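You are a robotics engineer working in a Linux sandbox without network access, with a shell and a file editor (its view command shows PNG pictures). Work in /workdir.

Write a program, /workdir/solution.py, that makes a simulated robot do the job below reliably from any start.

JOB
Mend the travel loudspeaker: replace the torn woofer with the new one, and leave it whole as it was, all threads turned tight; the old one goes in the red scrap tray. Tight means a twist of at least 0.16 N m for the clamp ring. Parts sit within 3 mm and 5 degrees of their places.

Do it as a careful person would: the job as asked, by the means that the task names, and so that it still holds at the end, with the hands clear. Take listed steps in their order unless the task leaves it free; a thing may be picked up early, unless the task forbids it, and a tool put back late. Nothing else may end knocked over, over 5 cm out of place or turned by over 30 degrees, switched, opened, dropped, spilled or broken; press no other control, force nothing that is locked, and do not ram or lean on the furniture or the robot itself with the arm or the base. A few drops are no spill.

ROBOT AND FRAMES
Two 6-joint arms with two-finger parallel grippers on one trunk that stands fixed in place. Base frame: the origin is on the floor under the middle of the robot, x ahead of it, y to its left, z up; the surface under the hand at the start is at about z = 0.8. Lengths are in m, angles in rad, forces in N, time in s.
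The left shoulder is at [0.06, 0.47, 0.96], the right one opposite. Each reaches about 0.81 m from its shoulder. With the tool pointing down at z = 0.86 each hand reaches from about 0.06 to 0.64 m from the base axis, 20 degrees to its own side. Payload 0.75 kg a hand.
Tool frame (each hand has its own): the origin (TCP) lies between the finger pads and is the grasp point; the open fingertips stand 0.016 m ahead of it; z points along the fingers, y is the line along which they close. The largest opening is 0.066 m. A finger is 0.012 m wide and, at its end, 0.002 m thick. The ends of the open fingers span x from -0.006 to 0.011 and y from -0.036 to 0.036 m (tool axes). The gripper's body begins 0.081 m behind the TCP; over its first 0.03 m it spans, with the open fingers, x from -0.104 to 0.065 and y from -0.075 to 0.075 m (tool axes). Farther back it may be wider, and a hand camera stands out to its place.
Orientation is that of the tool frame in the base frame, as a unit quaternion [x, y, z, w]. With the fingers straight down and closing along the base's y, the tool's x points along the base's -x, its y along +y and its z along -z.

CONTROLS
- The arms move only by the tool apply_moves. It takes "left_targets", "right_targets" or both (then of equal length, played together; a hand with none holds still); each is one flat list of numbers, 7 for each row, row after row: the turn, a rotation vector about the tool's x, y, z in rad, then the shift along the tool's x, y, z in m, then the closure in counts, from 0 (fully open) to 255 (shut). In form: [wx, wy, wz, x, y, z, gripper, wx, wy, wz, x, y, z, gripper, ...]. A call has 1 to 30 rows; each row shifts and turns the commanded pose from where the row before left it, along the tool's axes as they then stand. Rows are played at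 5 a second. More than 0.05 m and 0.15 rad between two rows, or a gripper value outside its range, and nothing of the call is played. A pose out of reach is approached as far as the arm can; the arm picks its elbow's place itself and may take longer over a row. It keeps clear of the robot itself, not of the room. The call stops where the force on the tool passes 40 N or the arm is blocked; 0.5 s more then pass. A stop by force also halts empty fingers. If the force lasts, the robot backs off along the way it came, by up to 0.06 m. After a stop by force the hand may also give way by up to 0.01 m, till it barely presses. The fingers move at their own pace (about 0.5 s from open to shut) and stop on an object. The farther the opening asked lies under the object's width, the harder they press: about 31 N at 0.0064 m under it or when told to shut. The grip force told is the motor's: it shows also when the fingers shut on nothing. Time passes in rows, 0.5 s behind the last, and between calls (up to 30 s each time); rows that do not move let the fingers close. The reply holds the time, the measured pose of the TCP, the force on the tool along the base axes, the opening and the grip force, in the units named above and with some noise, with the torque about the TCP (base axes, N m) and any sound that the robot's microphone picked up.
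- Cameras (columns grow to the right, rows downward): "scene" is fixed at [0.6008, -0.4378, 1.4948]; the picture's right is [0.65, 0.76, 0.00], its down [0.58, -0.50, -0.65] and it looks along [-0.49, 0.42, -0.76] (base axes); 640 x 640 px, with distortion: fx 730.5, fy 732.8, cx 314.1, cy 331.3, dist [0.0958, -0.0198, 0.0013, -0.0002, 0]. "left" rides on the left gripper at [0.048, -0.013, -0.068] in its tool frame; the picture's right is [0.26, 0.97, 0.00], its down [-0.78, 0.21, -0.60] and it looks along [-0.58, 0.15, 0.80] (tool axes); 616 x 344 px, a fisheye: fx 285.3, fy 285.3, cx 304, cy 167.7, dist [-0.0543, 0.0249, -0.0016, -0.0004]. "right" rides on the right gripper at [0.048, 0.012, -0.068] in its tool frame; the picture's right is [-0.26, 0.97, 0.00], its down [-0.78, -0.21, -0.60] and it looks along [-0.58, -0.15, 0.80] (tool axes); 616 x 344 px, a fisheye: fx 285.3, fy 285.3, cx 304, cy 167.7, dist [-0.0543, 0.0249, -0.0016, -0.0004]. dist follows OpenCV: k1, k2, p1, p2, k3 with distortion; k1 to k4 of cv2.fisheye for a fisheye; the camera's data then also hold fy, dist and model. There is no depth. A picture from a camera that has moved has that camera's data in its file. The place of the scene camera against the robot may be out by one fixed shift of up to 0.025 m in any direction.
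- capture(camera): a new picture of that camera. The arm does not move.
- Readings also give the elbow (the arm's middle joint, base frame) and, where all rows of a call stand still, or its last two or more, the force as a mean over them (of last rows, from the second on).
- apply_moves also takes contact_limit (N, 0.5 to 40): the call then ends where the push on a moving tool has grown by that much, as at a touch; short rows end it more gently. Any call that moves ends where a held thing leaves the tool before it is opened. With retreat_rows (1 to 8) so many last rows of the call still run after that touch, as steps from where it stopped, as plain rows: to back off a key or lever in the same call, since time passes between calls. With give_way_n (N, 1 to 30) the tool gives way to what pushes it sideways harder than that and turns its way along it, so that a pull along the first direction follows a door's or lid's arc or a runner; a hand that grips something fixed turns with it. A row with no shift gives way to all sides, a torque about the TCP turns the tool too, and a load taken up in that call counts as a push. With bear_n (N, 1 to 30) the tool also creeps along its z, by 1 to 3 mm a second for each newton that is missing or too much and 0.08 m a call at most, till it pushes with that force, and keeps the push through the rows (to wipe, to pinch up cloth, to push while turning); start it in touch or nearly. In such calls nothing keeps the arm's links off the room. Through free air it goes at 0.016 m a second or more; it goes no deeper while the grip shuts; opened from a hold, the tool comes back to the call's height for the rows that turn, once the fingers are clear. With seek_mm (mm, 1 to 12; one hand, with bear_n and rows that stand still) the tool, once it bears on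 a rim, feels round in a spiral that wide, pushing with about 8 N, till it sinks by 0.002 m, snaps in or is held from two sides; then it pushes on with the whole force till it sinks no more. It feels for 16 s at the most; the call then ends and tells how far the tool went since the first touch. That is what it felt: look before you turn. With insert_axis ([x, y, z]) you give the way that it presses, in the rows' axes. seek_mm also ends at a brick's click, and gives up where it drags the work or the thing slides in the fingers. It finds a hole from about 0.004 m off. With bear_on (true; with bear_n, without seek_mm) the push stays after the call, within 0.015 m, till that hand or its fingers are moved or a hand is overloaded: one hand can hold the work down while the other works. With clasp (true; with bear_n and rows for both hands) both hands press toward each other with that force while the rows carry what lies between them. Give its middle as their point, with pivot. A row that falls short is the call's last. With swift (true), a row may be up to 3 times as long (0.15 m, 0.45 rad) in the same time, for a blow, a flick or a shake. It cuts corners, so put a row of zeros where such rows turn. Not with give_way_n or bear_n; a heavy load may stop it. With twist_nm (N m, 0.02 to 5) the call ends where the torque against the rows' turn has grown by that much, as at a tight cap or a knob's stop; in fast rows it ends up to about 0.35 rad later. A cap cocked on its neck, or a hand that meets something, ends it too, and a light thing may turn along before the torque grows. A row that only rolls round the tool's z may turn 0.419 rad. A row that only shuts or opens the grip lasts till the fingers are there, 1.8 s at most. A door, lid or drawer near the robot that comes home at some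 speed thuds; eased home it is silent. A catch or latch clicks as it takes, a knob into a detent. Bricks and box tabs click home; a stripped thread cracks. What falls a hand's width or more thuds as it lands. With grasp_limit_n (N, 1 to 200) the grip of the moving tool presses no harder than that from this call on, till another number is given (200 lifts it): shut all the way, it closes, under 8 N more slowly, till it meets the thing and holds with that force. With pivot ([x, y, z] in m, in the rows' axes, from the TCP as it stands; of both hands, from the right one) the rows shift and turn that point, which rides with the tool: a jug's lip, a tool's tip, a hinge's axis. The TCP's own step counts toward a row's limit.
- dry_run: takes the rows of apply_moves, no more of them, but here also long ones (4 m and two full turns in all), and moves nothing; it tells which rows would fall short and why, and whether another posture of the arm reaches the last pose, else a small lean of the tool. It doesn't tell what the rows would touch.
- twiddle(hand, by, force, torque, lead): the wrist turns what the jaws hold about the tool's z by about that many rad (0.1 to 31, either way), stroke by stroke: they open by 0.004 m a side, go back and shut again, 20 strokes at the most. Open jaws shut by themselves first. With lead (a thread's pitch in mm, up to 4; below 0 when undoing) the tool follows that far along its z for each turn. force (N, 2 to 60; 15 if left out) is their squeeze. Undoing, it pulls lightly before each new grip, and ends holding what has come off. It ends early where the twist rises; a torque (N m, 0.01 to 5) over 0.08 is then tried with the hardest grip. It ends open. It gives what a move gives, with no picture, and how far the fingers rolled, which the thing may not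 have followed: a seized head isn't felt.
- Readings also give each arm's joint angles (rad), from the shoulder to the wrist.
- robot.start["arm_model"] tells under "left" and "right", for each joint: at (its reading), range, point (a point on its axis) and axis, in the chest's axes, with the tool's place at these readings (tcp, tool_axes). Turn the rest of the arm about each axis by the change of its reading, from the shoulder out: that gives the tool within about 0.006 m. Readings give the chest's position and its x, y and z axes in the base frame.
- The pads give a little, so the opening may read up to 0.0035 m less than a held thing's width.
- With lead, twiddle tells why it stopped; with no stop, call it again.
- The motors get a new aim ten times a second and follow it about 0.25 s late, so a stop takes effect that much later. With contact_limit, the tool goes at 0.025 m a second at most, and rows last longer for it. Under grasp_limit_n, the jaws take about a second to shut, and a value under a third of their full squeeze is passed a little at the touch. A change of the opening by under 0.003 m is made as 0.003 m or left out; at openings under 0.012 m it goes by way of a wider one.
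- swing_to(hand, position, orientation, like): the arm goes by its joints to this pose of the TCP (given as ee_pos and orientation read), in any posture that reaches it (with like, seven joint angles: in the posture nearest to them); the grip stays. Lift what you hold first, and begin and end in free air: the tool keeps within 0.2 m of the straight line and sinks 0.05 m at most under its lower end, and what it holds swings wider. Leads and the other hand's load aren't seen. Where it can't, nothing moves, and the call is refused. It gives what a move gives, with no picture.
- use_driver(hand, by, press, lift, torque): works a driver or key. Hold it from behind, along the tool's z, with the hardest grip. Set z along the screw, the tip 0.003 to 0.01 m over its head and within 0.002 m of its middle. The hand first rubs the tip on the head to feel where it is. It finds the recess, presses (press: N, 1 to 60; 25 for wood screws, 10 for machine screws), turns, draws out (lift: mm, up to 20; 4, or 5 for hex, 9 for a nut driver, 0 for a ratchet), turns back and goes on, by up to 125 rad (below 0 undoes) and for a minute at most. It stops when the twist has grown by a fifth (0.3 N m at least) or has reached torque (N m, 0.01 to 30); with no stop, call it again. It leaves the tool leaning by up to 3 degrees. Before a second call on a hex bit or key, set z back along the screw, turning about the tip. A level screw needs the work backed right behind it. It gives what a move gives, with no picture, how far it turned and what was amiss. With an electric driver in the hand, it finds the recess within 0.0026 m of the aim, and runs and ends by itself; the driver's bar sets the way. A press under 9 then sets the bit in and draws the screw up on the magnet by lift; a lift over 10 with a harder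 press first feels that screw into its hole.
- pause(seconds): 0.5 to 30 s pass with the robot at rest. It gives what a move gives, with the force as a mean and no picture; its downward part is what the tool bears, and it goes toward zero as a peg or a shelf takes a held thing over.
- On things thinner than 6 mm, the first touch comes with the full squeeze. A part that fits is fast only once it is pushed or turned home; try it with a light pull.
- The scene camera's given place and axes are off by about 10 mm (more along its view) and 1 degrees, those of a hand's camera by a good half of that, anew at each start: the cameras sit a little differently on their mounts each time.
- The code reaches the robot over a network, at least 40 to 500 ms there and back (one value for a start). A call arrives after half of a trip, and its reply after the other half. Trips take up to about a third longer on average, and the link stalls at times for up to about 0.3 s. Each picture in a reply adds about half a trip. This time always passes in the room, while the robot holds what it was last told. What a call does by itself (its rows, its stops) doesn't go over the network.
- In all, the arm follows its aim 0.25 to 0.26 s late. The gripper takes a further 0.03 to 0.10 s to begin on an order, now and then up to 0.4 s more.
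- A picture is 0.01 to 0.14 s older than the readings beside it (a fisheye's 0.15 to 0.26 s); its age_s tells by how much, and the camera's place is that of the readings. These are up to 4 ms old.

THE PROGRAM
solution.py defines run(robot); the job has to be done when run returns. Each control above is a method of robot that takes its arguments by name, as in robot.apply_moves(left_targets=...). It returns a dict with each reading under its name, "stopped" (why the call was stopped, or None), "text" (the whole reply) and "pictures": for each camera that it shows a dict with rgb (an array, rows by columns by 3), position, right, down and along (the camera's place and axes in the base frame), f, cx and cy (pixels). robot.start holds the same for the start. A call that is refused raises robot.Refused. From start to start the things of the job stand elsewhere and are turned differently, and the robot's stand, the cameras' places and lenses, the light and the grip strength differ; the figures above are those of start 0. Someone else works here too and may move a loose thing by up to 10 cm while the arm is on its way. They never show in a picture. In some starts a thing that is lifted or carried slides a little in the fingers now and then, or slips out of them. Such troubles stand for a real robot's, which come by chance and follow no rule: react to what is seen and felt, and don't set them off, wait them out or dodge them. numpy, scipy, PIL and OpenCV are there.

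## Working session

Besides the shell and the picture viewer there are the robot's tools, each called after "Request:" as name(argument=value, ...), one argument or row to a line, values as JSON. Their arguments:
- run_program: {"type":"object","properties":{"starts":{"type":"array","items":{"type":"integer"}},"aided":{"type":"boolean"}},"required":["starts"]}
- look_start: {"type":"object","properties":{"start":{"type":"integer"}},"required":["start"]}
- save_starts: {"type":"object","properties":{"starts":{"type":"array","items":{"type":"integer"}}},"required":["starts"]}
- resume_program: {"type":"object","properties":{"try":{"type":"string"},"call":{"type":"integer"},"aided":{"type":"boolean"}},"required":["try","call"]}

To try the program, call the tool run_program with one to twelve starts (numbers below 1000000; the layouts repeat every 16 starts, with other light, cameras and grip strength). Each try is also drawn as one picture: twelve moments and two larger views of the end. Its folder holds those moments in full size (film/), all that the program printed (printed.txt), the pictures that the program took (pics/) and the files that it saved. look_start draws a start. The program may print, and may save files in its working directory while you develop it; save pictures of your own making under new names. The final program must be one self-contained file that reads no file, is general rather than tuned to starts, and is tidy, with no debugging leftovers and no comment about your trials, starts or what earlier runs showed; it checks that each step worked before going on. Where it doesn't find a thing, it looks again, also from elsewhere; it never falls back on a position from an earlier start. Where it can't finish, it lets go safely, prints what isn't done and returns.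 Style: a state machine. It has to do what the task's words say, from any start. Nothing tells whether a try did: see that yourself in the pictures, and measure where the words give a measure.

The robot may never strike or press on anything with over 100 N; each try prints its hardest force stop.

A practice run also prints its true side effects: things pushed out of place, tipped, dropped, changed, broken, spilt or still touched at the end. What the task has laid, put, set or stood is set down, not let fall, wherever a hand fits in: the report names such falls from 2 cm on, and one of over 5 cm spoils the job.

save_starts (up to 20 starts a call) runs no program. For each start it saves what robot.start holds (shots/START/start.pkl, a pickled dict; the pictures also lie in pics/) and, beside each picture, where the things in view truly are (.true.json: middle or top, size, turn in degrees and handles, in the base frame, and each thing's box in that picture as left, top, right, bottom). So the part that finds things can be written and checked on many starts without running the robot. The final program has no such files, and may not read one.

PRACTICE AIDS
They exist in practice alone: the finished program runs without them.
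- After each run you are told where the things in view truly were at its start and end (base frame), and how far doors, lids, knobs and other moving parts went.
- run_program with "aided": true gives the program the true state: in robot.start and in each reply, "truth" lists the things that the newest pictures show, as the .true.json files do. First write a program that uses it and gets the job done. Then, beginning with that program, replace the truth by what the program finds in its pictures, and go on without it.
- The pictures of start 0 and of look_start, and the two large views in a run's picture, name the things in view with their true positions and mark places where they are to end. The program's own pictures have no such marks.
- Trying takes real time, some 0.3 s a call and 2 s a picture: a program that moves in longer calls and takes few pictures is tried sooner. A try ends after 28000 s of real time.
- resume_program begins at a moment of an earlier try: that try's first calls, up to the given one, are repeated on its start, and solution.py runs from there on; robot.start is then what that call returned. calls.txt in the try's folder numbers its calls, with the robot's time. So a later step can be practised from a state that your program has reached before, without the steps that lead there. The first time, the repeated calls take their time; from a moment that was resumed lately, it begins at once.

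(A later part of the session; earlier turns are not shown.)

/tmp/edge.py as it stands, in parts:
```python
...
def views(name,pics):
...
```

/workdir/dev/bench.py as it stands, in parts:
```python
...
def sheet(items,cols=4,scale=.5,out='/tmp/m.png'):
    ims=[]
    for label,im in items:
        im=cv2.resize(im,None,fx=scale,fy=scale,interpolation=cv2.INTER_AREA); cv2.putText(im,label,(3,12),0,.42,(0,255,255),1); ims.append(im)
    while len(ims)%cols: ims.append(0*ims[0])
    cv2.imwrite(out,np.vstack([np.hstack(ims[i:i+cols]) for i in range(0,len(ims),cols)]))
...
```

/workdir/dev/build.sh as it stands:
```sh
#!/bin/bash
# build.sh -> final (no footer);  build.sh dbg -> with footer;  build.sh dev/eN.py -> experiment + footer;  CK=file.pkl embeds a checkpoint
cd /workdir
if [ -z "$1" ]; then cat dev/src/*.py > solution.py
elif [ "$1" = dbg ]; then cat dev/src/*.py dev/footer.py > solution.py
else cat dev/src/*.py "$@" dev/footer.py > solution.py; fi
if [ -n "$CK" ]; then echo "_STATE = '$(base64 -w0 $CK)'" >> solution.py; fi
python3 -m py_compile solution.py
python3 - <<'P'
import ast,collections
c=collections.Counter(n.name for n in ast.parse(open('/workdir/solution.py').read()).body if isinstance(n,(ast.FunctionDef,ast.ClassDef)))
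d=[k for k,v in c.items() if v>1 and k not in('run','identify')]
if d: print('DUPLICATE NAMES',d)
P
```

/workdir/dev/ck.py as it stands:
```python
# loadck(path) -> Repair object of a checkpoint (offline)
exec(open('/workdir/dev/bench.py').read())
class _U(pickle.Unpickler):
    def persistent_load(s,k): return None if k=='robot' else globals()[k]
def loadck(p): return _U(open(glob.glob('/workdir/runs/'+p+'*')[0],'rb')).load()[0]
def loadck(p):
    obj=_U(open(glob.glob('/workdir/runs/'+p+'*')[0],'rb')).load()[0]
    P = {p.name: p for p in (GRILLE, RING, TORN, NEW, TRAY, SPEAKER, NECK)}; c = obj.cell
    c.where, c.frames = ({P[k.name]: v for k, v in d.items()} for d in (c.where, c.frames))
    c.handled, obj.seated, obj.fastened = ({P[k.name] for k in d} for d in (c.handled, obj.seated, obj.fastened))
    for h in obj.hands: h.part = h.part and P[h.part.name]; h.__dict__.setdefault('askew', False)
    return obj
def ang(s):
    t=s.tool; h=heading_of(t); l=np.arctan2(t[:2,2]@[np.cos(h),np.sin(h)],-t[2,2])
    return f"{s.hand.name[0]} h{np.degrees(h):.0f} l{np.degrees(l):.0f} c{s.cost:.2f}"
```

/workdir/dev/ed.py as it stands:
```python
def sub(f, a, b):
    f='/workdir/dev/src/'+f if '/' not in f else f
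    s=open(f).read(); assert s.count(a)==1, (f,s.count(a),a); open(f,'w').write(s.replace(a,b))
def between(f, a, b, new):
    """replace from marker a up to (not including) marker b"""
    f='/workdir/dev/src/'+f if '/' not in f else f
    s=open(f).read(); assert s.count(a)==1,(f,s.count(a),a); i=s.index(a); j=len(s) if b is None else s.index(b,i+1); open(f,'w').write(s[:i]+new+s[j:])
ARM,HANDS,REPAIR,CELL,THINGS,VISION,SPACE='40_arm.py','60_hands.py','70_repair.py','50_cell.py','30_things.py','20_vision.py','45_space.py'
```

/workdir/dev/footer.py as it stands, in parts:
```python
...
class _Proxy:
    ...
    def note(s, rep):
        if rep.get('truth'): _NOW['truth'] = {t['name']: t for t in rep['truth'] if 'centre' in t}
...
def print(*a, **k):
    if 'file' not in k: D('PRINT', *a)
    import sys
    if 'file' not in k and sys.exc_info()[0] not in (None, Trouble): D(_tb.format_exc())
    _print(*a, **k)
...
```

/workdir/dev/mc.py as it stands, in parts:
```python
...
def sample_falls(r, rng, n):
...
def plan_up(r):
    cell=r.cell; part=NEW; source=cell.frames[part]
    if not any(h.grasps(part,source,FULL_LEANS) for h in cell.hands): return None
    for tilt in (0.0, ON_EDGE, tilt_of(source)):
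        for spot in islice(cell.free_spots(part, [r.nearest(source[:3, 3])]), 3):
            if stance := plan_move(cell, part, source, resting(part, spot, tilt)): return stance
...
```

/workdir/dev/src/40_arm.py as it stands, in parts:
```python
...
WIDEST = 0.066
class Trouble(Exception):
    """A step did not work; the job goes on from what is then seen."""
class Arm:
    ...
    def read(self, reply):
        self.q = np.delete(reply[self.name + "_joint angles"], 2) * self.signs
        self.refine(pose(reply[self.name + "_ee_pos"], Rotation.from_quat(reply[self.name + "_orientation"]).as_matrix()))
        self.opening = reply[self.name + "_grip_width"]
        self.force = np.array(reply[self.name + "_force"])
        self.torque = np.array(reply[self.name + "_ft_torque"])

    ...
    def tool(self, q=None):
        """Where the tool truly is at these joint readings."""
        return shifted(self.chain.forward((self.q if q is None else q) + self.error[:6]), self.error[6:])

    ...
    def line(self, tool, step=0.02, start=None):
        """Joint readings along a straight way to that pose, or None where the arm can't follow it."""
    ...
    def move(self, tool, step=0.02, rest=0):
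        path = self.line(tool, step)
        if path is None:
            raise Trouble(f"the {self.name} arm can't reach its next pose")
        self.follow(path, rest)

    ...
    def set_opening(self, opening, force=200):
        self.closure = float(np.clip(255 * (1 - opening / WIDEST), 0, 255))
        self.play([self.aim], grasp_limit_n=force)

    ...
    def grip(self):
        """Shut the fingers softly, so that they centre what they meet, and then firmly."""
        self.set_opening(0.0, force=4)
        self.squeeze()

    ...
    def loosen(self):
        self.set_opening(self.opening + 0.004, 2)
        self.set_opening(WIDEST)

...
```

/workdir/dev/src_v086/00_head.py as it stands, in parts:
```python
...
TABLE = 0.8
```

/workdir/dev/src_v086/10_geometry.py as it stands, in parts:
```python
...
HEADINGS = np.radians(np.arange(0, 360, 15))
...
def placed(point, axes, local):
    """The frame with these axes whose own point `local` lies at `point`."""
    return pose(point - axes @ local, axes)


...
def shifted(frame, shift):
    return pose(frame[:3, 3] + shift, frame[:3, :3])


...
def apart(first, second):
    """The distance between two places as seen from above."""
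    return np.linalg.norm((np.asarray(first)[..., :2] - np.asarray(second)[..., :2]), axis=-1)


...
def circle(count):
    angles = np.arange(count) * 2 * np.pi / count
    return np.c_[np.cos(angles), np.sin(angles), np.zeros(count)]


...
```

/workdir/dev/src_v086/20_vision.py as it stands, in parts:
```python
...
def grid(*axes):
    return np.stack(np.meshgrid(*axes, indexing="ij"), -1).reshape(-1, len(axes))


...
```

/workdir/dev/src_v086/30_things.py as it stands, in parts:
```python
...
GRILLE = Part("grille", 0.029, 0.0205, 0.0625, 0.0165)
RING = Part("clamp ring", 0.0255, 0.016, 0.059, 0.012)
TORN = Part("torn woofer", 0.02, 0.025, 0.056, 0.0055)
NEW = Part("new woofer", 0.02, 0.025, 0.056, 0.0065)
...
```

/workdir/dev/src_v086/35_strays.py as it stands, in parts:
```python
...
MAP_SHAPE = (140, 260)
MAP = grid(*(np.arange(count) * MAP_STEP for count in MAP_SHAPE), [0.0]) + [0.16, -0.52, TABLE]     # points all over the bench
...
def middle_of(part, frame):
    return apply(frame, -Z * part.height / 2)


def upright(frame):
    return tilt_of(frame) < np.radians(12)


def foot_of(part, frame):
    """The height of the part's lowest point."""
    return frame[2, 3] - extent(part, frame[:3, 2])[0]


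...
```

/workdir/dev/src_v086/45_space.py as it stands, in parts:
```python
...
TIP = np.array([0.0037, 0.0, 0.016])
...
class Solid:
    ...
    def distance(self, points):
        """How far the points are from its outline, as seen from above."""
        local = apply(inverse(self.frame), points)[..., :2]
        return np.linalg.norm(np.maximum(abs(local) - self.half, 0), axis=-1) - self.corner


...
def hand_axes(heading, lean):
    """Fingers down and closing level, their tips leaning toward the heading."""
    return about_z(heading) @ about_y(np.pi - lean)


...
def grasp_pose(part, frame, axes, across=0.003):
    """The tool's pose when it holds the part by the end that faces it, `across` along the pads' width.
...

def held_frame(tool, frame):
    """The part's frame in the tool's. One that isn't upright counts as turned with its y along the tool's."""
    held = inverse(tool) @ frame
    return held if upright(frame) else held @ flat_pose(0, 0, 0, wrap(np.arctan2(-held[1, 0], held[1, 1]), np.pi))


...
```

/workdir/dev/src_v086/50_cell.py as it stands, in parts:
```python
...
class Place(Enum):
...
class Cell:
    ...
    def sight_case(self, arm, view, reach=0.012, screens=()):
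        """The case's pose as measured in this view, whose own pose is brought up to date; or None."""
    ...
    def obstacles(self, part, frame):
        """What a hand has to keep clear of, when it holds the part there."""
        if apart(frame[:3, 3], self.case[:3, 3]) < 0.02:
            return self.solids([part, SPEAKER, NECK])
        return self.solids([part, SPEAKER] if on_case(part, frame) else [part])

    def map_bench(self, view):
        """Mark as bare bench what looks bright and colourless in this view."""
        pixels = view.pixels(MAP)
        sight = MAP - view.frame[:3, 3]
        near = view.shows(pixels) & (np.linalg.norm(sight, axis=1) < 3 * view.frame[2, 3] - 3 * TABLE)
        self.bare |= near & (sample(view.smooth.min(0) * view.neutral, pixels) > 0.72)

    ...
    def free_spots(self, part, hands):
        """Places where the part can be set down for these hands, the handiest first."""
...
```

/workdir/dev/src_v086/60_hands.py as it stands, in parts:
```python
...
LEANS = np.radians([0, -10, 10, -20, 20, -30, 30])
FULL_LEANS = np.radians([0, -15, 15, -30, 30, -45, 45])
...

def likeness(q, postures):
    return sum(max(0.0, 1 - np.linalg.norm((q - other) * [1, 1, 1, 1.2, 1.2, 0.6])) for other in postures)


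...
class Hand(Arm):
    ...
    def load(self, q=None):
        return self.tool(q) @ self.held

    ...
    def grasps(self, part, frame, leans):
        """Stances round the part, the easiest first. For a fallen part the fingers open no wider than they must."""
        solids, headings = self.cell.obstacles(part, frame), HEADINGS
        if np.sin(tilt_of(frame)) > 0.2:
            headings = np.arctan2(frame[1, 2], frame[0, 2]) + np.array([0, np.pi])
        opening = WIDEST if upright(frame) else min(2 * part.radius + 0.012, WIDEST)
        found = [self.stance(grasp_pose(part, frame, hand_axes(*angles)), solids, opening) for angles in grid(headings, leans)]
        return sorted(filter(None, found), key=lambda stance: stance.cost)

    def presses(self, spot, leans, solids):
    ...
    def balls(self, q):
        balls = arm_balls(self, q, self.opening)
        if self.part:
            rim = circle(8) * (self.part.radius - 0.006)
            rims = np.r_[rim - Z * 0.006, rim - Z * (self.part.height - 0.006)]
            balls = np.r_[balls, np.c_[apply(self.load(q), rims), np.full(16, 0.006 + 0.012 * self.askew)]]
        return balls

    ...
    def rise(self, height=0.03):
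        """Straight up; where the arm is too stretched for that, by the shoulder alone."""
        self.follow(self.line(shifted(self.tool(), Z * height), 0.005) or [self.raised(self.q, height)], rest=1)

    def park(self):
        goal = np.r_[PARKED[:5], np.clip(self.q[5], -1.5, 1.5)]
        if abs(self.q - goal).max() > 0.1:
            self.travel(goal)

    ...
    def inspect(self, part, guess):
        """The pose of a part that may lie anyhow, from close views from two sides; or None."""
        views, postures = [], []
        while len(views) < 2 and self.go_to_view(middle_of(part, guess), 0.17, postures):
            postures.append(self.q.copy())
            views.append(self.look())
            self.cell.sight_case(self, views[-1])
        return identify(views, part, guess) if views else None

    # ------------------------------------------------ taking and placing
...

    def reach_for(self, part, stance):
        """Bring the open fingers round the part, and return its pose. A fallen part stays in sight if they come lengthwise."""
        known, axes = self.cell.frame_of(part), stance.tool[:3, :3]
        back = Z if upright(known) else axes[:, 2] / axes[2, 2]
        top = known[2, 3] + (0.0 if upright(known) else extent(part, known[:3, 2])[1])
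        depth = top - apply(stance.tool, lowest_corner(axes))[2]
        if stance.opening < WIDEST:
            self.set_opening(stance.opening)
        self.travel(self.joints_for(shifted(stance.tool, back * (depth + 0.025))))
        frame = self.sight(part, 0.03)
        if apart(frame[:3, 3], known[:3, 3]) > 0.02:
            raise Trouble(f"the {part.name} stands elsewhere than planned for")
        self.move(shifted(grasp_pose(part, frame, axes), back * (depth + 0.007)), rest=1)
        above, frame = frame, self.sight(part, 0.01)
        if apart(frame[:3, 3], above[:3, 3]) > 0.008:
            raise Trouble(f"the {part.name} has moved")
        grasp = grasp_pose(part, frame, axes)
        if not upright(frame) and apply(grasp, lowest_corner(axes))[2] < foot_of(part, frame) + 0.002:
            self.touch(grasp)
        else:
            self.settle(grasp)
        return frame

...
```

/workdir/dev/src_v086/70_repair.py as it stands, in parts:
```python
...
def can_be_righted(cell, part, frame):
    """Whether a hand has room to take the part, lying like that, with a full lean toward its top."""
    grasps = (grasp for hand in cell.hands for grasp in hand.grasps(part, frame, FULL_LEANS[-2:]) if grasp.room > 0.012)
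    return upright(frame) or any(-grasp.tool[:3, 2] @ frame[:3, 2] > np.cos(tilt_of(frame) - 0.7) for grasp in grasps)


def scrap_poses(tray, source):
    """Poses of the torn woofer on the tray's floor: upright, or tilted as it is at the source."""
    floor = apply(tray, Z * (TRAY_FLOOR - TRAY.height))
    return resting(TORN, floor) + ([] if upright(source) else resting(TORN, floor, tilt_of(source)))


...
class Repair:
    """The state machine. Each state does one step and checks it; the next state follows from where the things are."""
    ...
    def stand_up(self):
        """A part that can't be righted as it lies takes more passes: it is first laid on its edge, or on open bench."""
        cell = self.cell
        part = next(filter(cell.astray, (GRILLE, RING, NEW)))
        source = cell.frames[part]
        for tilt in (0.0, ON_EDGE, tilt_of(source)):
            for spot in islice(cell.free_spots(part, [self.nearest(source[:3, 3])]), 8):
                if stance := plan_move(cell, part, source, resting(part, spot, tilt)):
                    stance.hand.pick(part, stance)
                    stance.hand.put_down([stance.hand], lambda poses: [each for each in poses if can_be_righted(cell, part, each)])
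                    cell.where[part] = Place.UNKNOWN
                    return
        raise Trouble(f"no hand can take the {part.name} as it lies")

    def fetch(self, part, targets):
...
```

```bash
cd /workdir && python3 - <<'P'
exec(open('dev/ed.py').read())
sub(SPACE,'''def held_frame(tool, frame):''','''def pinch_pose(part, frame, axes):
    """The tool's pose with the fingers round the middle of a fallen part, their tips just above what it lies on."""
    middle = middle_of(part, frame)
    return placed(middle, axes, TIP - Z * (middle[2] - foot_of(part, frame) - 0.005))


def held_frame(tool, frame):''')
sub(HANDS,'''        opening = WIDEST if upright(frame) else min(2 * part.radius + 0.012, WIDEST)
        found = [self.stance(grasp_pose(part, frame, hand_axes(*angles)), solids, opening) for angles in grid(headings, leans)]
        return sorted(filter(None, found), key=lambda stance: stance.cost)
''','''        tools = [grasp_pose(part, frame, hand_axes(*angles)) for angles in grid(headings, leans)]
        return by_ease(self.stance(tool, solids, opening_for(part, frame)) for tool in tools)

    def pinches(self, part, frame):
        """Stances round a fallen part from any side, rather with a finger at either end of it than askew."""
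        tools = [pinch_pose(part, frame, hand_axes(*angles)) for angles in grid(HEADINGS, LEANS)]
        found = by_ease(self.stance(tool, self.cell.obstacles(part, frame), opening_for(part, frame)) for tool in tools)
        for stance in found:
            stance.cost += 3 * abs((stance.tool[:2, :2].T @ frame[:2, 2]).prod())
        return found
''')
sub(HANDS,'''        """Stances round the part, the easiest first. For a fallen part the fingers open no wider than they must."""''','''        """Stances round the part, the easiest first."""''')
sub(HANDS,'''def likeness(q, postures):''','''def by_ease(stances):
    return sorted(filter(None, stances), key=lambda stance: stance.cost)


def opening_for(part, frame):
    """For a fallen part the fingers open no wider than they must."""
    return WIDEST if upright(frame) else min(2 * part.radius + 0.012, WIDEST)


def likeness(q, postures):''')
sub(HANDS,'''    def reach_for(self, part, stance):''','''    def reach_for(self, part, stance, tool_for=grasp_pose):''')
sub(HANDS,'''        self.move(shifted(grasp_pose(part, frame, axes), back * (depth + 0.007)), rest=1)''','''        self.move(shifted(tool_for(part, frame, axes), back * (depth + 0.007)), rest=1)''')
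sub(HANDS,'''        grasp = grasp_pose(part, frame, axes)
        if not upright''','''        grasp = tool_for(part, frame, axes)
        if not upright''')
sub(REPAIR,'''def scrap_poses(tray, source):''','''def plan_drag(cell, part):
    """A stance round a fallen part, and a shift straight over the bench that brings it into the open; or None."""
    frame, solids = cell.frames[part], cell.solids([part])
    start = middle_of(part, frame) * [1, 1, 0] + Z * TABLE
    for stance in by_ease(pinch for hand in cell.hands for pinch in hand.pinches(part, frame))[:10]:
        for spot in cell.free_spots(part, [stance.hand]):
            shifts = np.linspace(0, spot - start, 4)[1:]
            if (0.02 < apart(start, spot) < 0.07
                    and min(solid.distance(start + shifts).min() for solid in solids) > part.radius - 0.004
                    and all(stance.hand.stance(shifted(stance.tool, shift), solids, stance.opening) for shift in shifts)):
                return stance, spot - start
    return None


def scrap_poses(tray, source):''')
sub(REPAIR,'''        raise Trouble(f"no hand can take the {part.name} as it lies")
''','''        self.drag_clear(part)

    def drag_clear(self, part):
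        """Draw a part that lies too near something out into the open, in a light grip."""
        plan = plan_drag(self.cell, part)
        if plan is None:
            raise Trouble(f"no hand can take the {part.name} as it lies")
        stance, shift = plan
        hand = stance.hand
        hand.other.park()
        frame = hand.reach_for(part, stance, pinch_pose)
        self.cell.frames[part], self.cell.where[part] = shifted(frame, shift), Place.UNKNOWN
        hand.set_opening(0.0, force=4)
        hand.move(shifted(hand.tool(), shift), 0.005, rest=1)
        hand.loosen()
        hand.rise()
''')
P
sed -n 1,12p dev/lab.py | cut -c1-160
cat > dev/mc2.py <<'P'
import sys; A=sys.argv[1:]; sys.argv=sys.argv[:1]
exec(open('/workdir/dev/mc.py').read().split("if __name__")[0])
tot=Counter()
for s in map(int,A):
    p=sorted(glob.glob(f'/workdir/runs/086_start{s}/ck_*INSERT*'))[0].split('runs/')[1]
    r=loadck(p); rng=np.random.default_rng(s); c=Counter()
    for f in sample_falls(r,rng,40):
        r.cell.note(NEW,f)
        if plan_up(r): c['ok']+=1; continue
        t=time.time(); pl=plan_drag(r.cell,NEW); t=time.time()-t
        if not pl: c['none']+=1; print(s,'none',middle_of(NEW,f).round(3),round(t,1)); continue
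        st,sh=pl; r.cell.note(NEW,shifted(f,sh)); ok=bool(plan_up(r)); c['drag',ok]+=1
        print(s,ang(st),'askew',round(abs(st.tool[:2,0]@f[:2,2]),2),'room',round(st.room*1e3),(sh*1e3).round(),ok,round(t,1))
    tot+=c
print(tot)
P
dev/build.sh dbg; (python3 dev/mc2.py 40 41 42 43 44 45 > /tmp/a.txt 2>&1 &  python3 dev/mc2.py 46 47 48 49 50 51 > /tmp/b.txt 2>&1; wait; cat /tmp/a.txt /tmp/b.txt)
```

```text
# dev helpers for offline work: exec(open('dev/lab.py').read())
import pickle,glob,time,sys,json,os
for _f in sorted(glob.glob('/workdir/dev/src/*.py')): exec(compile(open(_f).read(),_f,'exec'))
sys.path.insert(0,'/workdir/dev')
from mont import mont
np.set_printoptions(precision=2,suppress=True,linewidth=200)
U=np.array([1e3,1e3,1e3,57.3,57.3,57.3])
def shot(s):
    st=pickle.load(open(f'/workdir/shots/{s}/start.pkl','rb'));d={}
    for c in ['scene','left','right']:
        for t in json.load(open(f'/workdir/shots/{s}/pics/000_{c}.true.json'))['things']: d.setdefault(t['name'],t)
    return st,d
40 r h-75 l-10 c0.54 askew 0.12 room 10 [-33. -10.   0.] True 0.3
40 r h-90 l-20 c0.60 askew 0.07 room 7 [ 35. -45.   0.] True 0.4
40 r h60 l0 c0.43 askew 0.05 room 6 [ 56. -39.   0.] True 0.4
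41 r h-120 l-10 c0.39 askew 0.08 room 18 [-53. -28.   0.] True 0.3
41 none [0.55 0.08 0.82] 0.2
42 r h-30 l-10 c0.17 askew 0.03 room 18 [-45. -51.   0.] True 0.4
42 r h15 l-10 c0.58 askew 0.08 room 3 [56. 23.  0.] True 0.4
42 none [ 0.35 -0.16  0.82] 3.0
42 r h90 l-10 c0.40 askew 0.11 room 16 [-33. -27.   0.] True 0.3
42 r h30 l-30 c0.98 askew 0.17 room 5 [  6. -40.   0.] True 0.3
42 none [ 0.35 -0.16  0.82] 2.7
43 l h15 l-10 c0.14 askew 0.02 room 16 [ -1. -28.   0.] False 0.4
43 l h-15 l-10 c0.38 askew 0.0 room 3 [25. 36.  0.] True 0.3
43 l h60 l-10 c0.36 askew 0.01 room 7 [  0. -26.   0.] True 1.4
43 l h30 l-20 c0.84 askew 0.85 room 5 [17. 19.  0.] True 0.4
43 l h120 l-20 c0.39 askew 0.06 room 33 [-17.  16.   0.] True 0.4
43 l h-165 l-10 c0.44 askew 0.05 room 8 [-20.  -7.   0.] True 0.4
43 l h-15 l-10 c1.06 askew 0.25 room 3 [22. 34.  0.] False 0.4
43 l h-0 l-10 c0.46 askew 0.04 room 5 [ 17. -22.   0.] False 0.4
43 l h-15 l-10 c0.40 askew 0.0 room 2 [25. 38.  0.] True 0.4
43 l h-150 l-10 c0.83 askew 0.16 room 4 [ 26. -26.   0.] True 0.3
43 l h30 l0 c0.50 askew 0.12 room 12 [-22.  37.   0.] True 0.3
43 l h-45 l-10 c0.98 askew 0.88 room 4 [ 6. 35.  0.] True 0.3
44 r h-0 l0 c1.78 askew 0.8 room 3 [ 37. -54.   0.] True 2.6
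44 r h165 l-20 c1.18 askew 0.27 room 4 [-19. -10.   0.] True 0.3
44 l h90 l-20 c1.41 askew 0.75 room 9 [-31. -10.   0.] True 0.3
44 r h-150 l-20 c0.79 askew 0.85 room 7 [-16. -18.   0.] True 0.4
44 r h165 l-20 c0.26 askew 0.02 room 16 [ -4. -32.   0.] False 0.3
44 l h-165 l-10 c0.47 askew 0.11 room 13 [-14. -64.   0.] True 0.5
44 l h75 l-20 c0.88 askew 0.85 room 3 [-31.   6.   0.] True 0.4
44 r h-0 l0 c0.13 askew 0.01 room 23 [ 60. -34.   0.] False 0.5
44 none [0.28 0.06 0.82] 5.3
44 l h90 l-10 c0.47 askew 0.06 room 8 [-25.   2.   0.] True 0.4
45 r h-45 l-10 c0.30 askew 0.06 room 14 [27.  1.  0.] False 0.7
45 r h135 l-10 c0.38 askew 0.1 room 27 [-29. -50.   0.] True 0.5
45 r h-90 l-10 c0.31 askew 0.06 room 16 [36. -4.  0.] True 0.5
45 r h45 l0 c0.54 askew 0.92 room 2 [-40.  15.   0.] True 0.4
45 none [ 0.54 -0.07  0.82] 0.5
45 r h15 l0 c0.48 askew 0.11 room 11 [-37.  -9.   0.] True 0.4
45 r h75 l0 c0.35 askew 0.1 room 19 [-24. -61.   0.] True 0.4
45 r h-90 l-30 c1.10 askew 0.78 room 4 [-28.  13.   0.] True 0.4
45 r h-15 l0 c0.14 askew 0.02 room 17 [-41. -18.   0.] True 0.2
Counter({'ok': 198, ('drag', True): 31, ('drag', False): 6, 'none': 5})
46 r h-90 l-30 c1.22 askew 0.25 room 7 [-22. -53.   0.] True 0.2
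46 r h-75 l-30 c1.05 askew 0.77 room 12 [-22. -55.   0.] True 0.3
46 r h-75 l-30 c1.48 askew 0.71 room 6 [ -9. -52.   0.] True 0.4
46 l h120 l-20 c0.99 askew 0.18 room 5 [39. 19.  0.] False 0.4
46 r h-75 l-20 c0.46 askew 0.07 room 12 [-23. -56.   0.] True 0.3
47 r h-0 l0 c0.17 askew 0.03 room 18 [ 5. 34.  0.] True 0.4
47 r h45 l-20 c0.50 askew 0.02 room 2 [-26.  22.   0.] True 0.4
47 r h150 l-20 c1.14 askew 0.82 room 6 [-18.  31.   0.] True 0.4
47 r h-15 l-10 c0.32 askew 0.07 room 14 [45. 51.  0.] True 0.4
48 r h150 l-20 c0.45 askew 0.07 room 12 [-18. -26.   0.] True 0.4
48 r h105 l-10 c0.41 askew 0.12 room 17 [-10.  30.   0.] True 0.3
48 r h165 l-10 c0.63 askew 0.9 room 4 [-31. -19.   0.] True 0.5
48 r h150 l-30 c0.69 askew 0.03 room 4 [-27.  -4.   0.] True 0.3
48 r h-15 l-10 c0.26 askew 0.05 room 20 [-13. -46.   0.] True 0.4
49 r h90 l-10 c0.35 askew 0.1 room 22 [ 57. -11.   0.] True 0.3
49 r h-165 l-20 c1.21 askew 0.81 room 7 [-22.   9.   0.] True 0.4
49 r h-0 l-10 c0.33 askew 0.01 room 6 [ 37. -51.   0.] True 0.3
49 r h45 l0 c0.35 askew 0.07 room 12 [ 66. -18.   0.] True 0.4
49 r h-150 l-10 c1.51 askew 0.8 room 2 [-28.  26.   0.] True 0.5
49 r h45 l0 c1.20 askew 0.32 room 4 [-11.  24.   0.] False 0.5
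50 r h-165 l-10 c0.78 askew 0.15 room 4 [-55.  35.   0.] True 0.5
50 r h-150 l-10 c0.57 askew 0.12 room 10 [-52.  33.   0.] True 0.4
50 r h15 l0 c0.38 askew 0.01 room 9 [ 22. -56.   0.] True 0.3
50 r h105 l0 c0.17 askew 0.04 room 15 [-18.  27.   0.] True 0.4
50 none [ 0.36 -0.08  0.82] 5.3
50 none [ 0.35 -0.05  0.82] 5.6
50 none [ 0.35 -0.05  0.82] 5.9
50 none [ 0.35 -0.06  0.82] 5.3
50 none [ 0.35 -0.05  0.82] 5.2
50 l h120 l-20 c1.14 askew 0.84 room 2 [33. 25.  0.] True 0.5
50 r h-135 l-10 c0.43 askew 0.05 room 8 [-61.  22.   0.] True 0.6
51 l h-120 l0 c0.24 askew 0.06 room 26 [-27.  15.   0.] False 0.5
51 l h-45 l10 c0.31 askew 0.04 room 14 [21. 28.  0.] False 0.3
51 l h-120 l0 c0.17 askew 0.03 room 17 [-28.   6.   0.] True 0.3
51 r h-105 l-10 c0.98 askew 0.87 room 9 [-50. -43.   0.] True 0.2
51 l h-150 l-20 c0.91 askew 0.85 room 5 [ -5. -23.   0.] True 0.3
51 l h-120 l-10 c0.35 askew 0.01 room 5 [ -2. -22.   0.] False 0.3
51 l h-135 l0 c0.17 askew 0.0 room 12 [ -3. -33.   0.] True 0.3
51 l h-135 l-10 c0.63 askew 0.15 room 10 [-22.  -8.   0.] False 0.3
Counter({'ok': 201, ('drag', True): 28, ('drag', False): 6, 'none': 5})
```

```bash
cd /workdir && cat > dev/mc3.py <<'P'
import sys; A=sys.argv[1:]; sys.argv=sys.argv[:1]
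exec(open('/workdir/dev/mc.py').read().split("if __name__")[0])
def plan_view(r,f,pl=None):
    c=r.cell; P=MAP; d=np.min([s.distance(P) for s in c.solids([NEW])],axis=0).reshape(MAP_SHAPE)
    im=np.zeros(MAP_SHAPE+(3,),np.uint8)+60; im[c.bare.reshape(MAP_SHAPE)]=170; im[d<0.001]=(120,80,0)
    im=cv2.resize(im,None,fx=4,fy=4,interpolation=cv2.INTER_NEAREST)
    px=lambda p:(int((p[1]+.52)*1000),int((p[0]-.16)*1000))
    m=middle_of(NEW,f); cv2.circle(im,px(m),20,(0,255,255),1); cv2.line(im,px(m),px(m+f[:3,2]*.03),(0,255,255),2)
    if pl:
        st,sh=pl; cv2.arrowedLine(im,px(m),px(m+sh),(0,0,255),2)
        for b in st.balls[-6:]: cv2.circle(im,px(b),int(b[3]*1000),(0,255,0),1)
    x,y=px(m); im=cv2.copyMakeBorder(im,150,150,150,150,0); return im[y:y+300,x:x+300]
items=[]; tot=Counter()
for s in map(int,A):
    p=sorted(glob.glob(f'/workdir/runs/086_start{s}/ck_*INSERT*'))[0].split('runs/')[1]
    r=loadck(p); rng=np.random.default_rng(s)
    for f in sample_falls(r,rng,40):
        r.cell.note(NEW,f)
        if plan_up(r): continue
        pl=plan_drag(r.cell,NEW); im=plan_view(r,f,pl)
        if pl: r.cell.note(NEW,shifted(f,pl[1]))
        k='none' if not pl else 'ok' if plan_up(r) else 'again'; tot[k]+=1
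        if k!='ok': items.append((f'{s} {k}',im))
print(tot)
if items: sheet(items,cols=5,scale=.8)
P
python3 dev/mc3.py 41 42 43 44 45 50 51
```

```text
Counter({'ok': 38, 'none': 10, 'again': 10})
```

View /tmp/m.png

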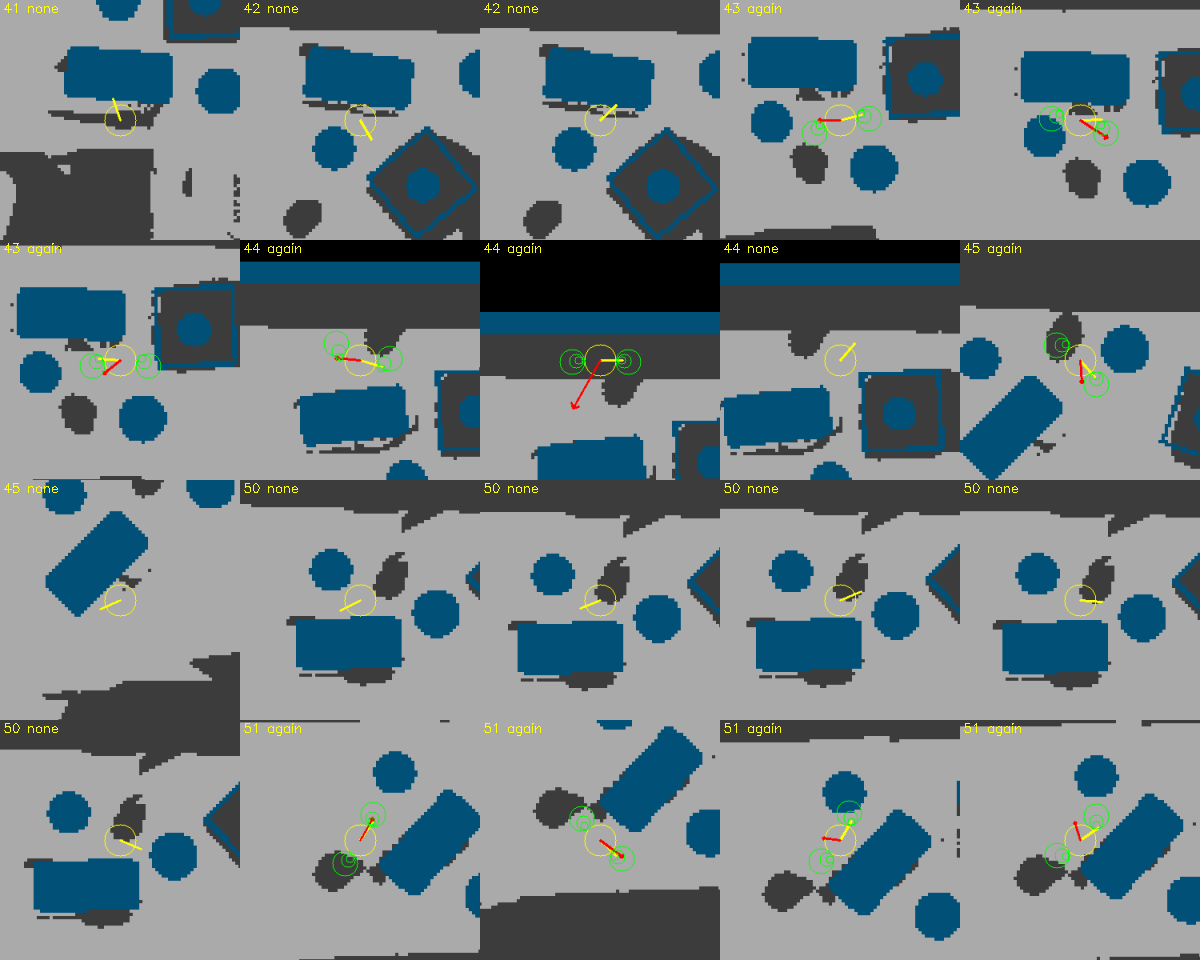

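```bash
cd /workdir && python3 - <<'P'
exec(open('dev/ed.py').read())
between(REPAIR,'def plan_drag(cell, part):','def scrap_poses','''def plan_drag(cell, part):
    """A stance round a fallen part, and a shift straight over the bench that brings it into the open; or None."""
    frame, solids = cell.frames[part], cell.solids([part])
    start, shares = middle_of(part, frame) * [1, 1, 0] + Z * TABLE, np.linspace(0, 1, 5)[1:, None]
    pinches = by_ease(pinch for hand in cell.hands for pinch in hand.pinches(part, frame))[:10]
    shifts = [spot - start for spot in cell.free_spots(part, [pinch.hand for pinch in pinches[:1]])
              if 0.02 < apart(start, spot) < 0.09]
    for shift in sorted(shifts, key=lambda shift: not can_be_righted(cell, part, shifted(frame, shift))):
        if min(solid.distance(start + shares * shift).min() for solid in solids) > part.radius - 0.004:
            for pinch in pinches:
                if all(pinch.hand.stance(shifted(pinch.tool, way), solids, 2 * part.radius) for way in shares * shift):
                    return pinch, shift
    return None


''')
sub(HANDS,'''            self.cell.sight_case(self, views[-1])
''','''            self.cell.sight_case(self, views[-1])
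            self.cell.map_bench(views[-1])
''')
sub(HANDS,'''pinch_pose(part, frame, hand_axes(*angles)) for angles in grid(HEADINGS, LEANS)]''','''pinch_pose(part, frame, hand_axes(*angles)) for angles in grid(HEADINGS, FULL_LEANS)]''')
P
sed -i 's/    r=loadck(p); rng=np.random.default_rng(s)$/    r=loadck(p); rng=np.random.default_rng(s); r.cell.bare|=apart(MAP,r.cell.frames[NEW][:3,3])<.05/' dev/mc3.py; time python3 dev/mc3.py 41 42 43 44 45 50 51 46 49
```

```text
Counter({'ok': 64, 'none': 3})
real	3m35.187s
user	3m34.661s
sys	0m0.502s
```

View /tmp/m.png

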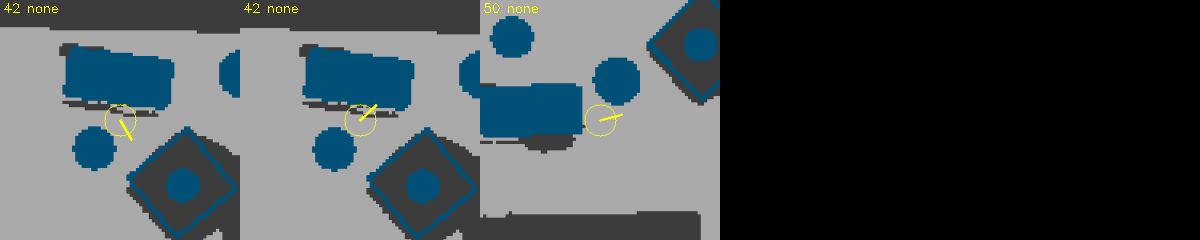

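```bash
cd /workdir && python3 - <<'P'
import pickle,glob
st=pickle.load(open(glob.glob('shots/*/start.pkl')[0],'rb'))
am={n:{'point':[None,list(map(float,st['arm_model'][n]['point'][1]))]} for n in('left','right')}
open('dev/e47.py','w').write(f'''

# go on from a state in which all parts lie about, without a checkpoint
_init = Repair.__init__
def __init__(self, robot):
    start = dict(robot.start); start.setdefault('arm_model', {am!r})
    start['pictures'] = {{c: robot.capture(camera=c)['pictures'][c] for c in ('left', 'right')}}
    robot.start = start
    _init(self, robot)
    c = self.cell
    for p in (GRILLE, RING, TORN, NEW): c.where[p] = Place.UNKNOWN; c.handled.add(p)
Repair.__init__ = __init__
''')
P
dev/build.sh dev/e47.py
```

```text
(no output)
```

Request:
resume_program(
  try="087_start102",
  call=318,
  aided=true,
)

```text
start 102: the program ran to its end; ended at 1418 s after 409 calls; force stops 0; side effects: none; picture: runs/088_start102/film.png
truly, at the start (base frame, m): travel loudspeaker middle [0.36, -0.161, 0.824], turned -75.0 degrees; new woofer middle [0.262, -0.065, 0.812], turned 167.0 degrees; clamp ring middle [0.352, -0.132, 0.851], turned -75.0 degrees; round grille middle [0.352, -0.132, 0.852], turned -75.0 degrees; torn woofer middle [0.352, -0.132, 0.843], turned -75.0 degrees; red scrap tray top [0.326, 0.034, 0.804], turned 96.0 degrees; scrap tray middle [0.326, 0.034, 0.812], turned 96.0 degrees; fault note middle [0.61, 0.07, 0.802], turned -82.0 degrees; index card middle [0.54, 0.215, 0.801], turned 0.0 degrees; bottom cover middle [0.601, -0.05, 0.802], turned -88.0 degrees; rubber stamp middle [0.645, 0.185, 0.833], turned -90.0 degrees; screw tray middle [0.55, -0.355, 0.804], turned -90.0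 degrees; battery link middle [0.574, -0.389, 0.804], turned -82.0 degrees
truly, at the end (base frame, m): travel loudspeaker middle [0.359, -0.158, 0.824], turned -78.0 degrees; new woofer middle [0.353, -0.127, 0.843], turned 51.0 degrees; clamp ring middle [0.353, -0.128, 0.851], turned 153.0 degrees; round grille middle [0.353, -0.128, 0.852], turned -138.0 degrees; torn woofer middle [0.327, 0.037, 0.816], turned -124.0 degrees; red scrap tray top [0.326, 0.034, 0.804], turned 96.0 degrees; screw tray middle [0.55, -0.355, 0.804], turned -90.0 degrees; battery link middle [0.574, -0.389, 0.804], turned -82.0 degrees; board screw middle [0.564, -0.328, 0.805], turned -50.0 degrees; board screw middle [0.564, -0.309, 0.805], turned -90.0 degrees; board screw middle [0.58, -0.332, 0.805], turned 30.0 degrees; board screw middle [0.58, -0.313, 0.805], turned -10.0 degrees; laptop middle [0.613, -0.65, 0.813], turned -90.0 degrees; laptop lid middle [0.611, -0.65, 0.802], turned to -0.0 degrees (shut 0.0, open 125.0); index card middle [0.54, 0.215, 0.801], turned 0.0 degrees; port board middle [0.682, -0.492, 0.817], turned -90.0 degrees
truly, parts that move: laptop lid turns from 0 (shut) to 125 (open) degrees: -0 at the start, -0 to -0 on the way, -0 at the end; glue drying box power key slides from 0 (shut) to 2 (open) mm: -0 at the start, -0 to -0 on the way, -0 at the end
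set the clamp ring on its thread: the clamp ring stands elsewhere than planned for
set the clamp ring on its thread: the loudspeaker is not where it was
The loudspeaker is mended.
```

```bash
cd /workdir && grep -v "learn\|settle\|screw\|push" runs/088_start102/dbg.txt | cut -c1-250 | head -70
```

```text
[4 p2 t634] ===== SEARCH loudspeaker [ 360 -162  824] y-74 t0 | grille [403 -55 810] y-90 t0 | ring [ 276 -183  808] y-45 t0 | torn [327  37 816] y-124 t0 | new [ 423 -150  817] y-71 t66
[5 p3 t634] ===== CALIBRATE loudspeaker [ 360 -162  824] y-74 t0 | grille [403 -55 810] y-90 t0 | ring [ 276 -183  808] y-45 t0 | torn [327  37 816] y-124 t0 | new [ 423 -150  817] y-71 t66
[18 p9 t674] ===== SEARCH loudspeaker [ 360 -162  824] y-74 t0 | grille [403 -55 810] y-90 t0 | ring [ 276 -183  808] y-45 t0 | torn [327  37 816] y-124 t0 | new [ 423 -150  817] y-71 t66
[23 p12 t688] identify new woofer 2 [ 367.6 -191.   867. ] None | [' new [ 423 -150  817] y-71 t66']
[27 p14 t703] identify new woofer 2 [ 416. -156.  825.] (array([ 422.4, -151.5,  816.9]), 67) | [' new [ 423 -150  817] y-71 t66']
[27 p14 t703] judge new woofer [ 47.1  58.5 -34.3] 67.2
[27 p14 t703] ===== SEARCH loudspeaker [ 360 -162  824] y-74 t0 | grille [403 -55 810] y-90 t0 | ring [ 276 -183  808] y-45 t0 | torn [327  37 816] y-124 t0 | new [ 423 -150  817] y-71 t66
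[32 p17 t728] identify grille 2 [400.  -48.  820.5] (array([403.4, -56.6, 809.5]), 0) | [' grille [403 -55 810] y-90 t0 ']
[32 p17 t728] judge grille [-60.1  69.9 -42.8] 0.1
[32 p17 t728] ===== SEARCH loudspeaker [ 360 -162  824] y-74 t0 | grille [403 -55 810] y-90 t0 | ring [ 276 -183  808] y-45 t0 | torn [327  37 816] y-124 t0 | new [ 423 -150  817] y-71 t66
[37 p20 t742] identify clamp ring 2 [ 276.7 -183.5  816. ] (array([ 277.7, -184.6,  807.7]), 1) | [' ring [ 276 -183  808] y-45 t0 ']
[37 p20 t742] judge clamp ring [ 29.1 -86.1 -43.3] 0.6
[37 p20 t742] ===== SEARCH loudspeaker [ 360 -162  824] y-74 t0 | grille [403 -55 810] y-90 t0 | ring [ 276 -183  808] y-45 t0 | torn [327  37 816] y-124 t0 | new [ 423 -150  817] y-71 t66
[42 p23 t758] identify torn woofer 2 [ 352.7 -133.3  861. ] None | [' torn [327  37 816] y-124 t0 ']
[46 p25 t777] identify torn woofer 2 [288. -64. 825.] None | [' torn [327  37 816] y-124 t0 ']
[54 p29 t838] identify torn woofer 2 [ 520. -520.  825.] None | [' torn [327  37 816] y-124 t0 ']
[61 p32 t869] identify torn woofer 2 [328.  44. 829.] (array([329.4,  34.8, 816.6]), 1) | [' torn [327  37 816] y-124 t0 ']
[61 p32 t869] judge torn woofer [-168.2   23.6  -26.9] 1.3
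[61 p32 t869] ===== STAND_UP loudspeaker [ 360 -162  824] y-74 t0 | grille [403 -55 810] y-90 t0 | ring [ 276 -183  808] y-45 t0 | torn [327  37 816] y-124 t0 | new [ 423 -150  817] y-71 t66
[77 p34 t911] ===== SEARCH loudspeaker [ 360 -162  824] y-74 t0 | grille [403 -55 810] y-90 t0 | ring [ 276 -183  808] y-45 t0 | torn [327  37 816] y-124 t0 | new [ 462 -202  817] y-57 t66
[83 p37 t925] identify new woofer 2 [ 464. -208.  825.] (array([ 462.5, -204.2,  816.7]), 67) | [' new [ 462 -202  817] y-57 t66']
[83 p37 t925] judge new woofer [108.9  83.4 -34.3] 66.6
[83 p37 t925] ===== STAND_UP loudspeaker [ 360 -162  824] y-74 t0 | grille [403 -55 810] y-90 t0 | ring [ 276 -183  808] y-45 t0 | torn [327  37 816] y-124 t0 | new [ 462 -202  817] y-57 t66
[106 p41 t972] ===== SEARCH loudspeaker [ 360 -162  824] y-74 t0 | grille [403 -55 810] y-90 t0 | ring [ 276 -183  808] y-45 t0 | torn [327  37 816] y-124 t0 | new [ 444 -129  812] y41 t0
[112 p44 t983] identify new woofer 2 [ 445.8 -131.1  825. ] (array([ 445.4, -131.3,  812.2]), 0) | [' new [ 444 -129  812] y41 t0']
[112 p44 t983] judge new woofer [ 23.   89.8 -31.3] 0.5
[112 p44 t983] ===== INSERT loudspeaker [ 360 -162  824] y-74 t0 | grille [403 -55 810] y-90 t0 | ring [ 276 -183  808] y-45 t0 | torn [327  37 816] y-124 t0 | new [ 444 -129  812] y41 t0
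[126 p48 t1013] seat new woofer [ 0.4  1.  26. ] w 0.0385
[132 p49 t1019] seat new woofer [-0.4 -0.3 22.4] w 0.0385
[148 p50 t1038] ===== SEAT_RING loudspeaker [ 360 -162  824] y-74 t0 | grille [403 -55 810] y-90 t0 | ring [ 276 -183  808] y-45 t0 | torn [327  37 816] y-124 t0 | new [ 352 -131  843] y29 t0
[150 p51 t1042] PRINT set the clamp ring on its thread: the clamp ring stands elsewhere than planned for
[154 p51 t1046] ===== SEAT_RING loudspeaker [ 360 -162  824] y-74 t0 | grille [403 -55 810] y-90 t0 | ring [ 295 -262  808] y-44 t0 | torn [327  37 816] y-124 t0 | new [ 352 -131  843] y29 t0
[168 p55 t1067] seat clamp ring [-1.9 -1.8 32. ] w 0.049
[173 p56 t1072] seat clamp ring [-0.6 -0.8 24.7] w 0.049
[184 p57 t1084] seat clamp ring [-2.1 -0.  14.4] w 0.0497
[191 p58 t1091] PRINT set the clamp ring on its thread: the loudspeaker is not where it was
[196 p58 t1097] ===== PUT_DOWN loudspeaker [ 357 -158  824] y-81 t0 | grille [403 -55 810] y-90 t0 | ring [ 357 -131  897] y-25 t18 | torn [327  37 816] y-124 t0 | new [ 352 -127  843] y48 t0
[208 p59 t1122] ===== SEARCH loudspeaker [ 357 -158  824] y-81 t0 | grille [403 -55 810] y-90 t0 | ring [ 451 -130  808] y140 t0 | torn [327  37 816] y-124 t0 | new [ 352 -127  843] y48 t0
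[210 p60 t1125] ===== SEAT_RING loudspeaker [ 357 -158  824] y-81 t0 | grille [403 -55 810] y-90 t0 | ring [ 451 -130  808] y140 t0 | torn [327  37 816] y-124 t0 | new [ 352 -127  843] y48 t0
[224 p64 t1146] seat clamp ring [ 1.7  0.4 29.9] w 0.0493
[230 p65 t1152] seat clamp ring [ 0.9  0.1 24.6] w 0.0493
[240 p66 t1162] seat clamp ring [ 0.4  0.1 14.2] w 0.05
[244 p67 t1166] ===== TIGHTEN loudspeaker [ 357 -158  824] y-81 t0 | grille [403 -55 810] y-90 t0 | ring [ 352 -127  856] y151 t0 | torn [327  37 816] y-124 t0 | new [ 352 -127  843] y48 t0
[249 p67 t1172] friction 0.06570236671194245
[319 p75 t1298]   >> apply_moves ['stopped in row 16 (right hand): the torque grew by the amount asked; the commanded pose is now the measured one']
[349 p78 t1333] ===== FIT_GRILLE loudspeaker [ 359 -158  824] y-78 t0 | grille [403 -55 810] y-90 t0 | ring [ 353 -128  851] y153 t0 | torn [327  37 816] y-124 t0 | new [ 353 -127  843] y51 t0
[362 p82 t1351] seat grille [ 1.8  0.2 28.5] w 0.0562
[368 p83 t1357] seat grille [ 0.9  1.  25.5] w 0.0562
[380 p84 t1369] seat grille [0.8 0.4 9.4] w 0.0572
[385 p85 t1374] seat grille [ 0.2 -0.3  9.8] w 0.0572
[389 p86 t1378] after fit [-0.2 -0.2  0.   0.   0.  -0. ]
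[389 p86 t1378] ===== PRESS_GRILLE loudspeaker [ 359 -158  824] y-78 t0 | grille [ 352 -128  854] y-138 t0 | ring [ 353 -128  851] y153 t0 | torn [327  37 816] y-124 t0 | new [ 353 -127  843] y51 t0
[402 p87 t1397]   >> apply_moves ['heard: snap']
[405 p88 t1401] ===== CHECK loudspeaker [ 359 -158  824] y-78 t0 | grille [ 353 -128  852] y-138 t0 | ring [ 353 -128  851] y153 t0 | torn [327  37 816] y-124 t0 | new [ 353 -127  843] y51 t0
[409 p89 t1418] PRINT The loudspeaker is mended.
[409 p89 t1418] ===== END loudspeaker [ 359 -158  824] y-78 t0 | grille [ 353 -128  852] y-138 t0 | ring [ 353 -128  851] y153 t0 | torn [327  37 816] y-124 t0 | new [ 353 -127  843] y51 t0
```

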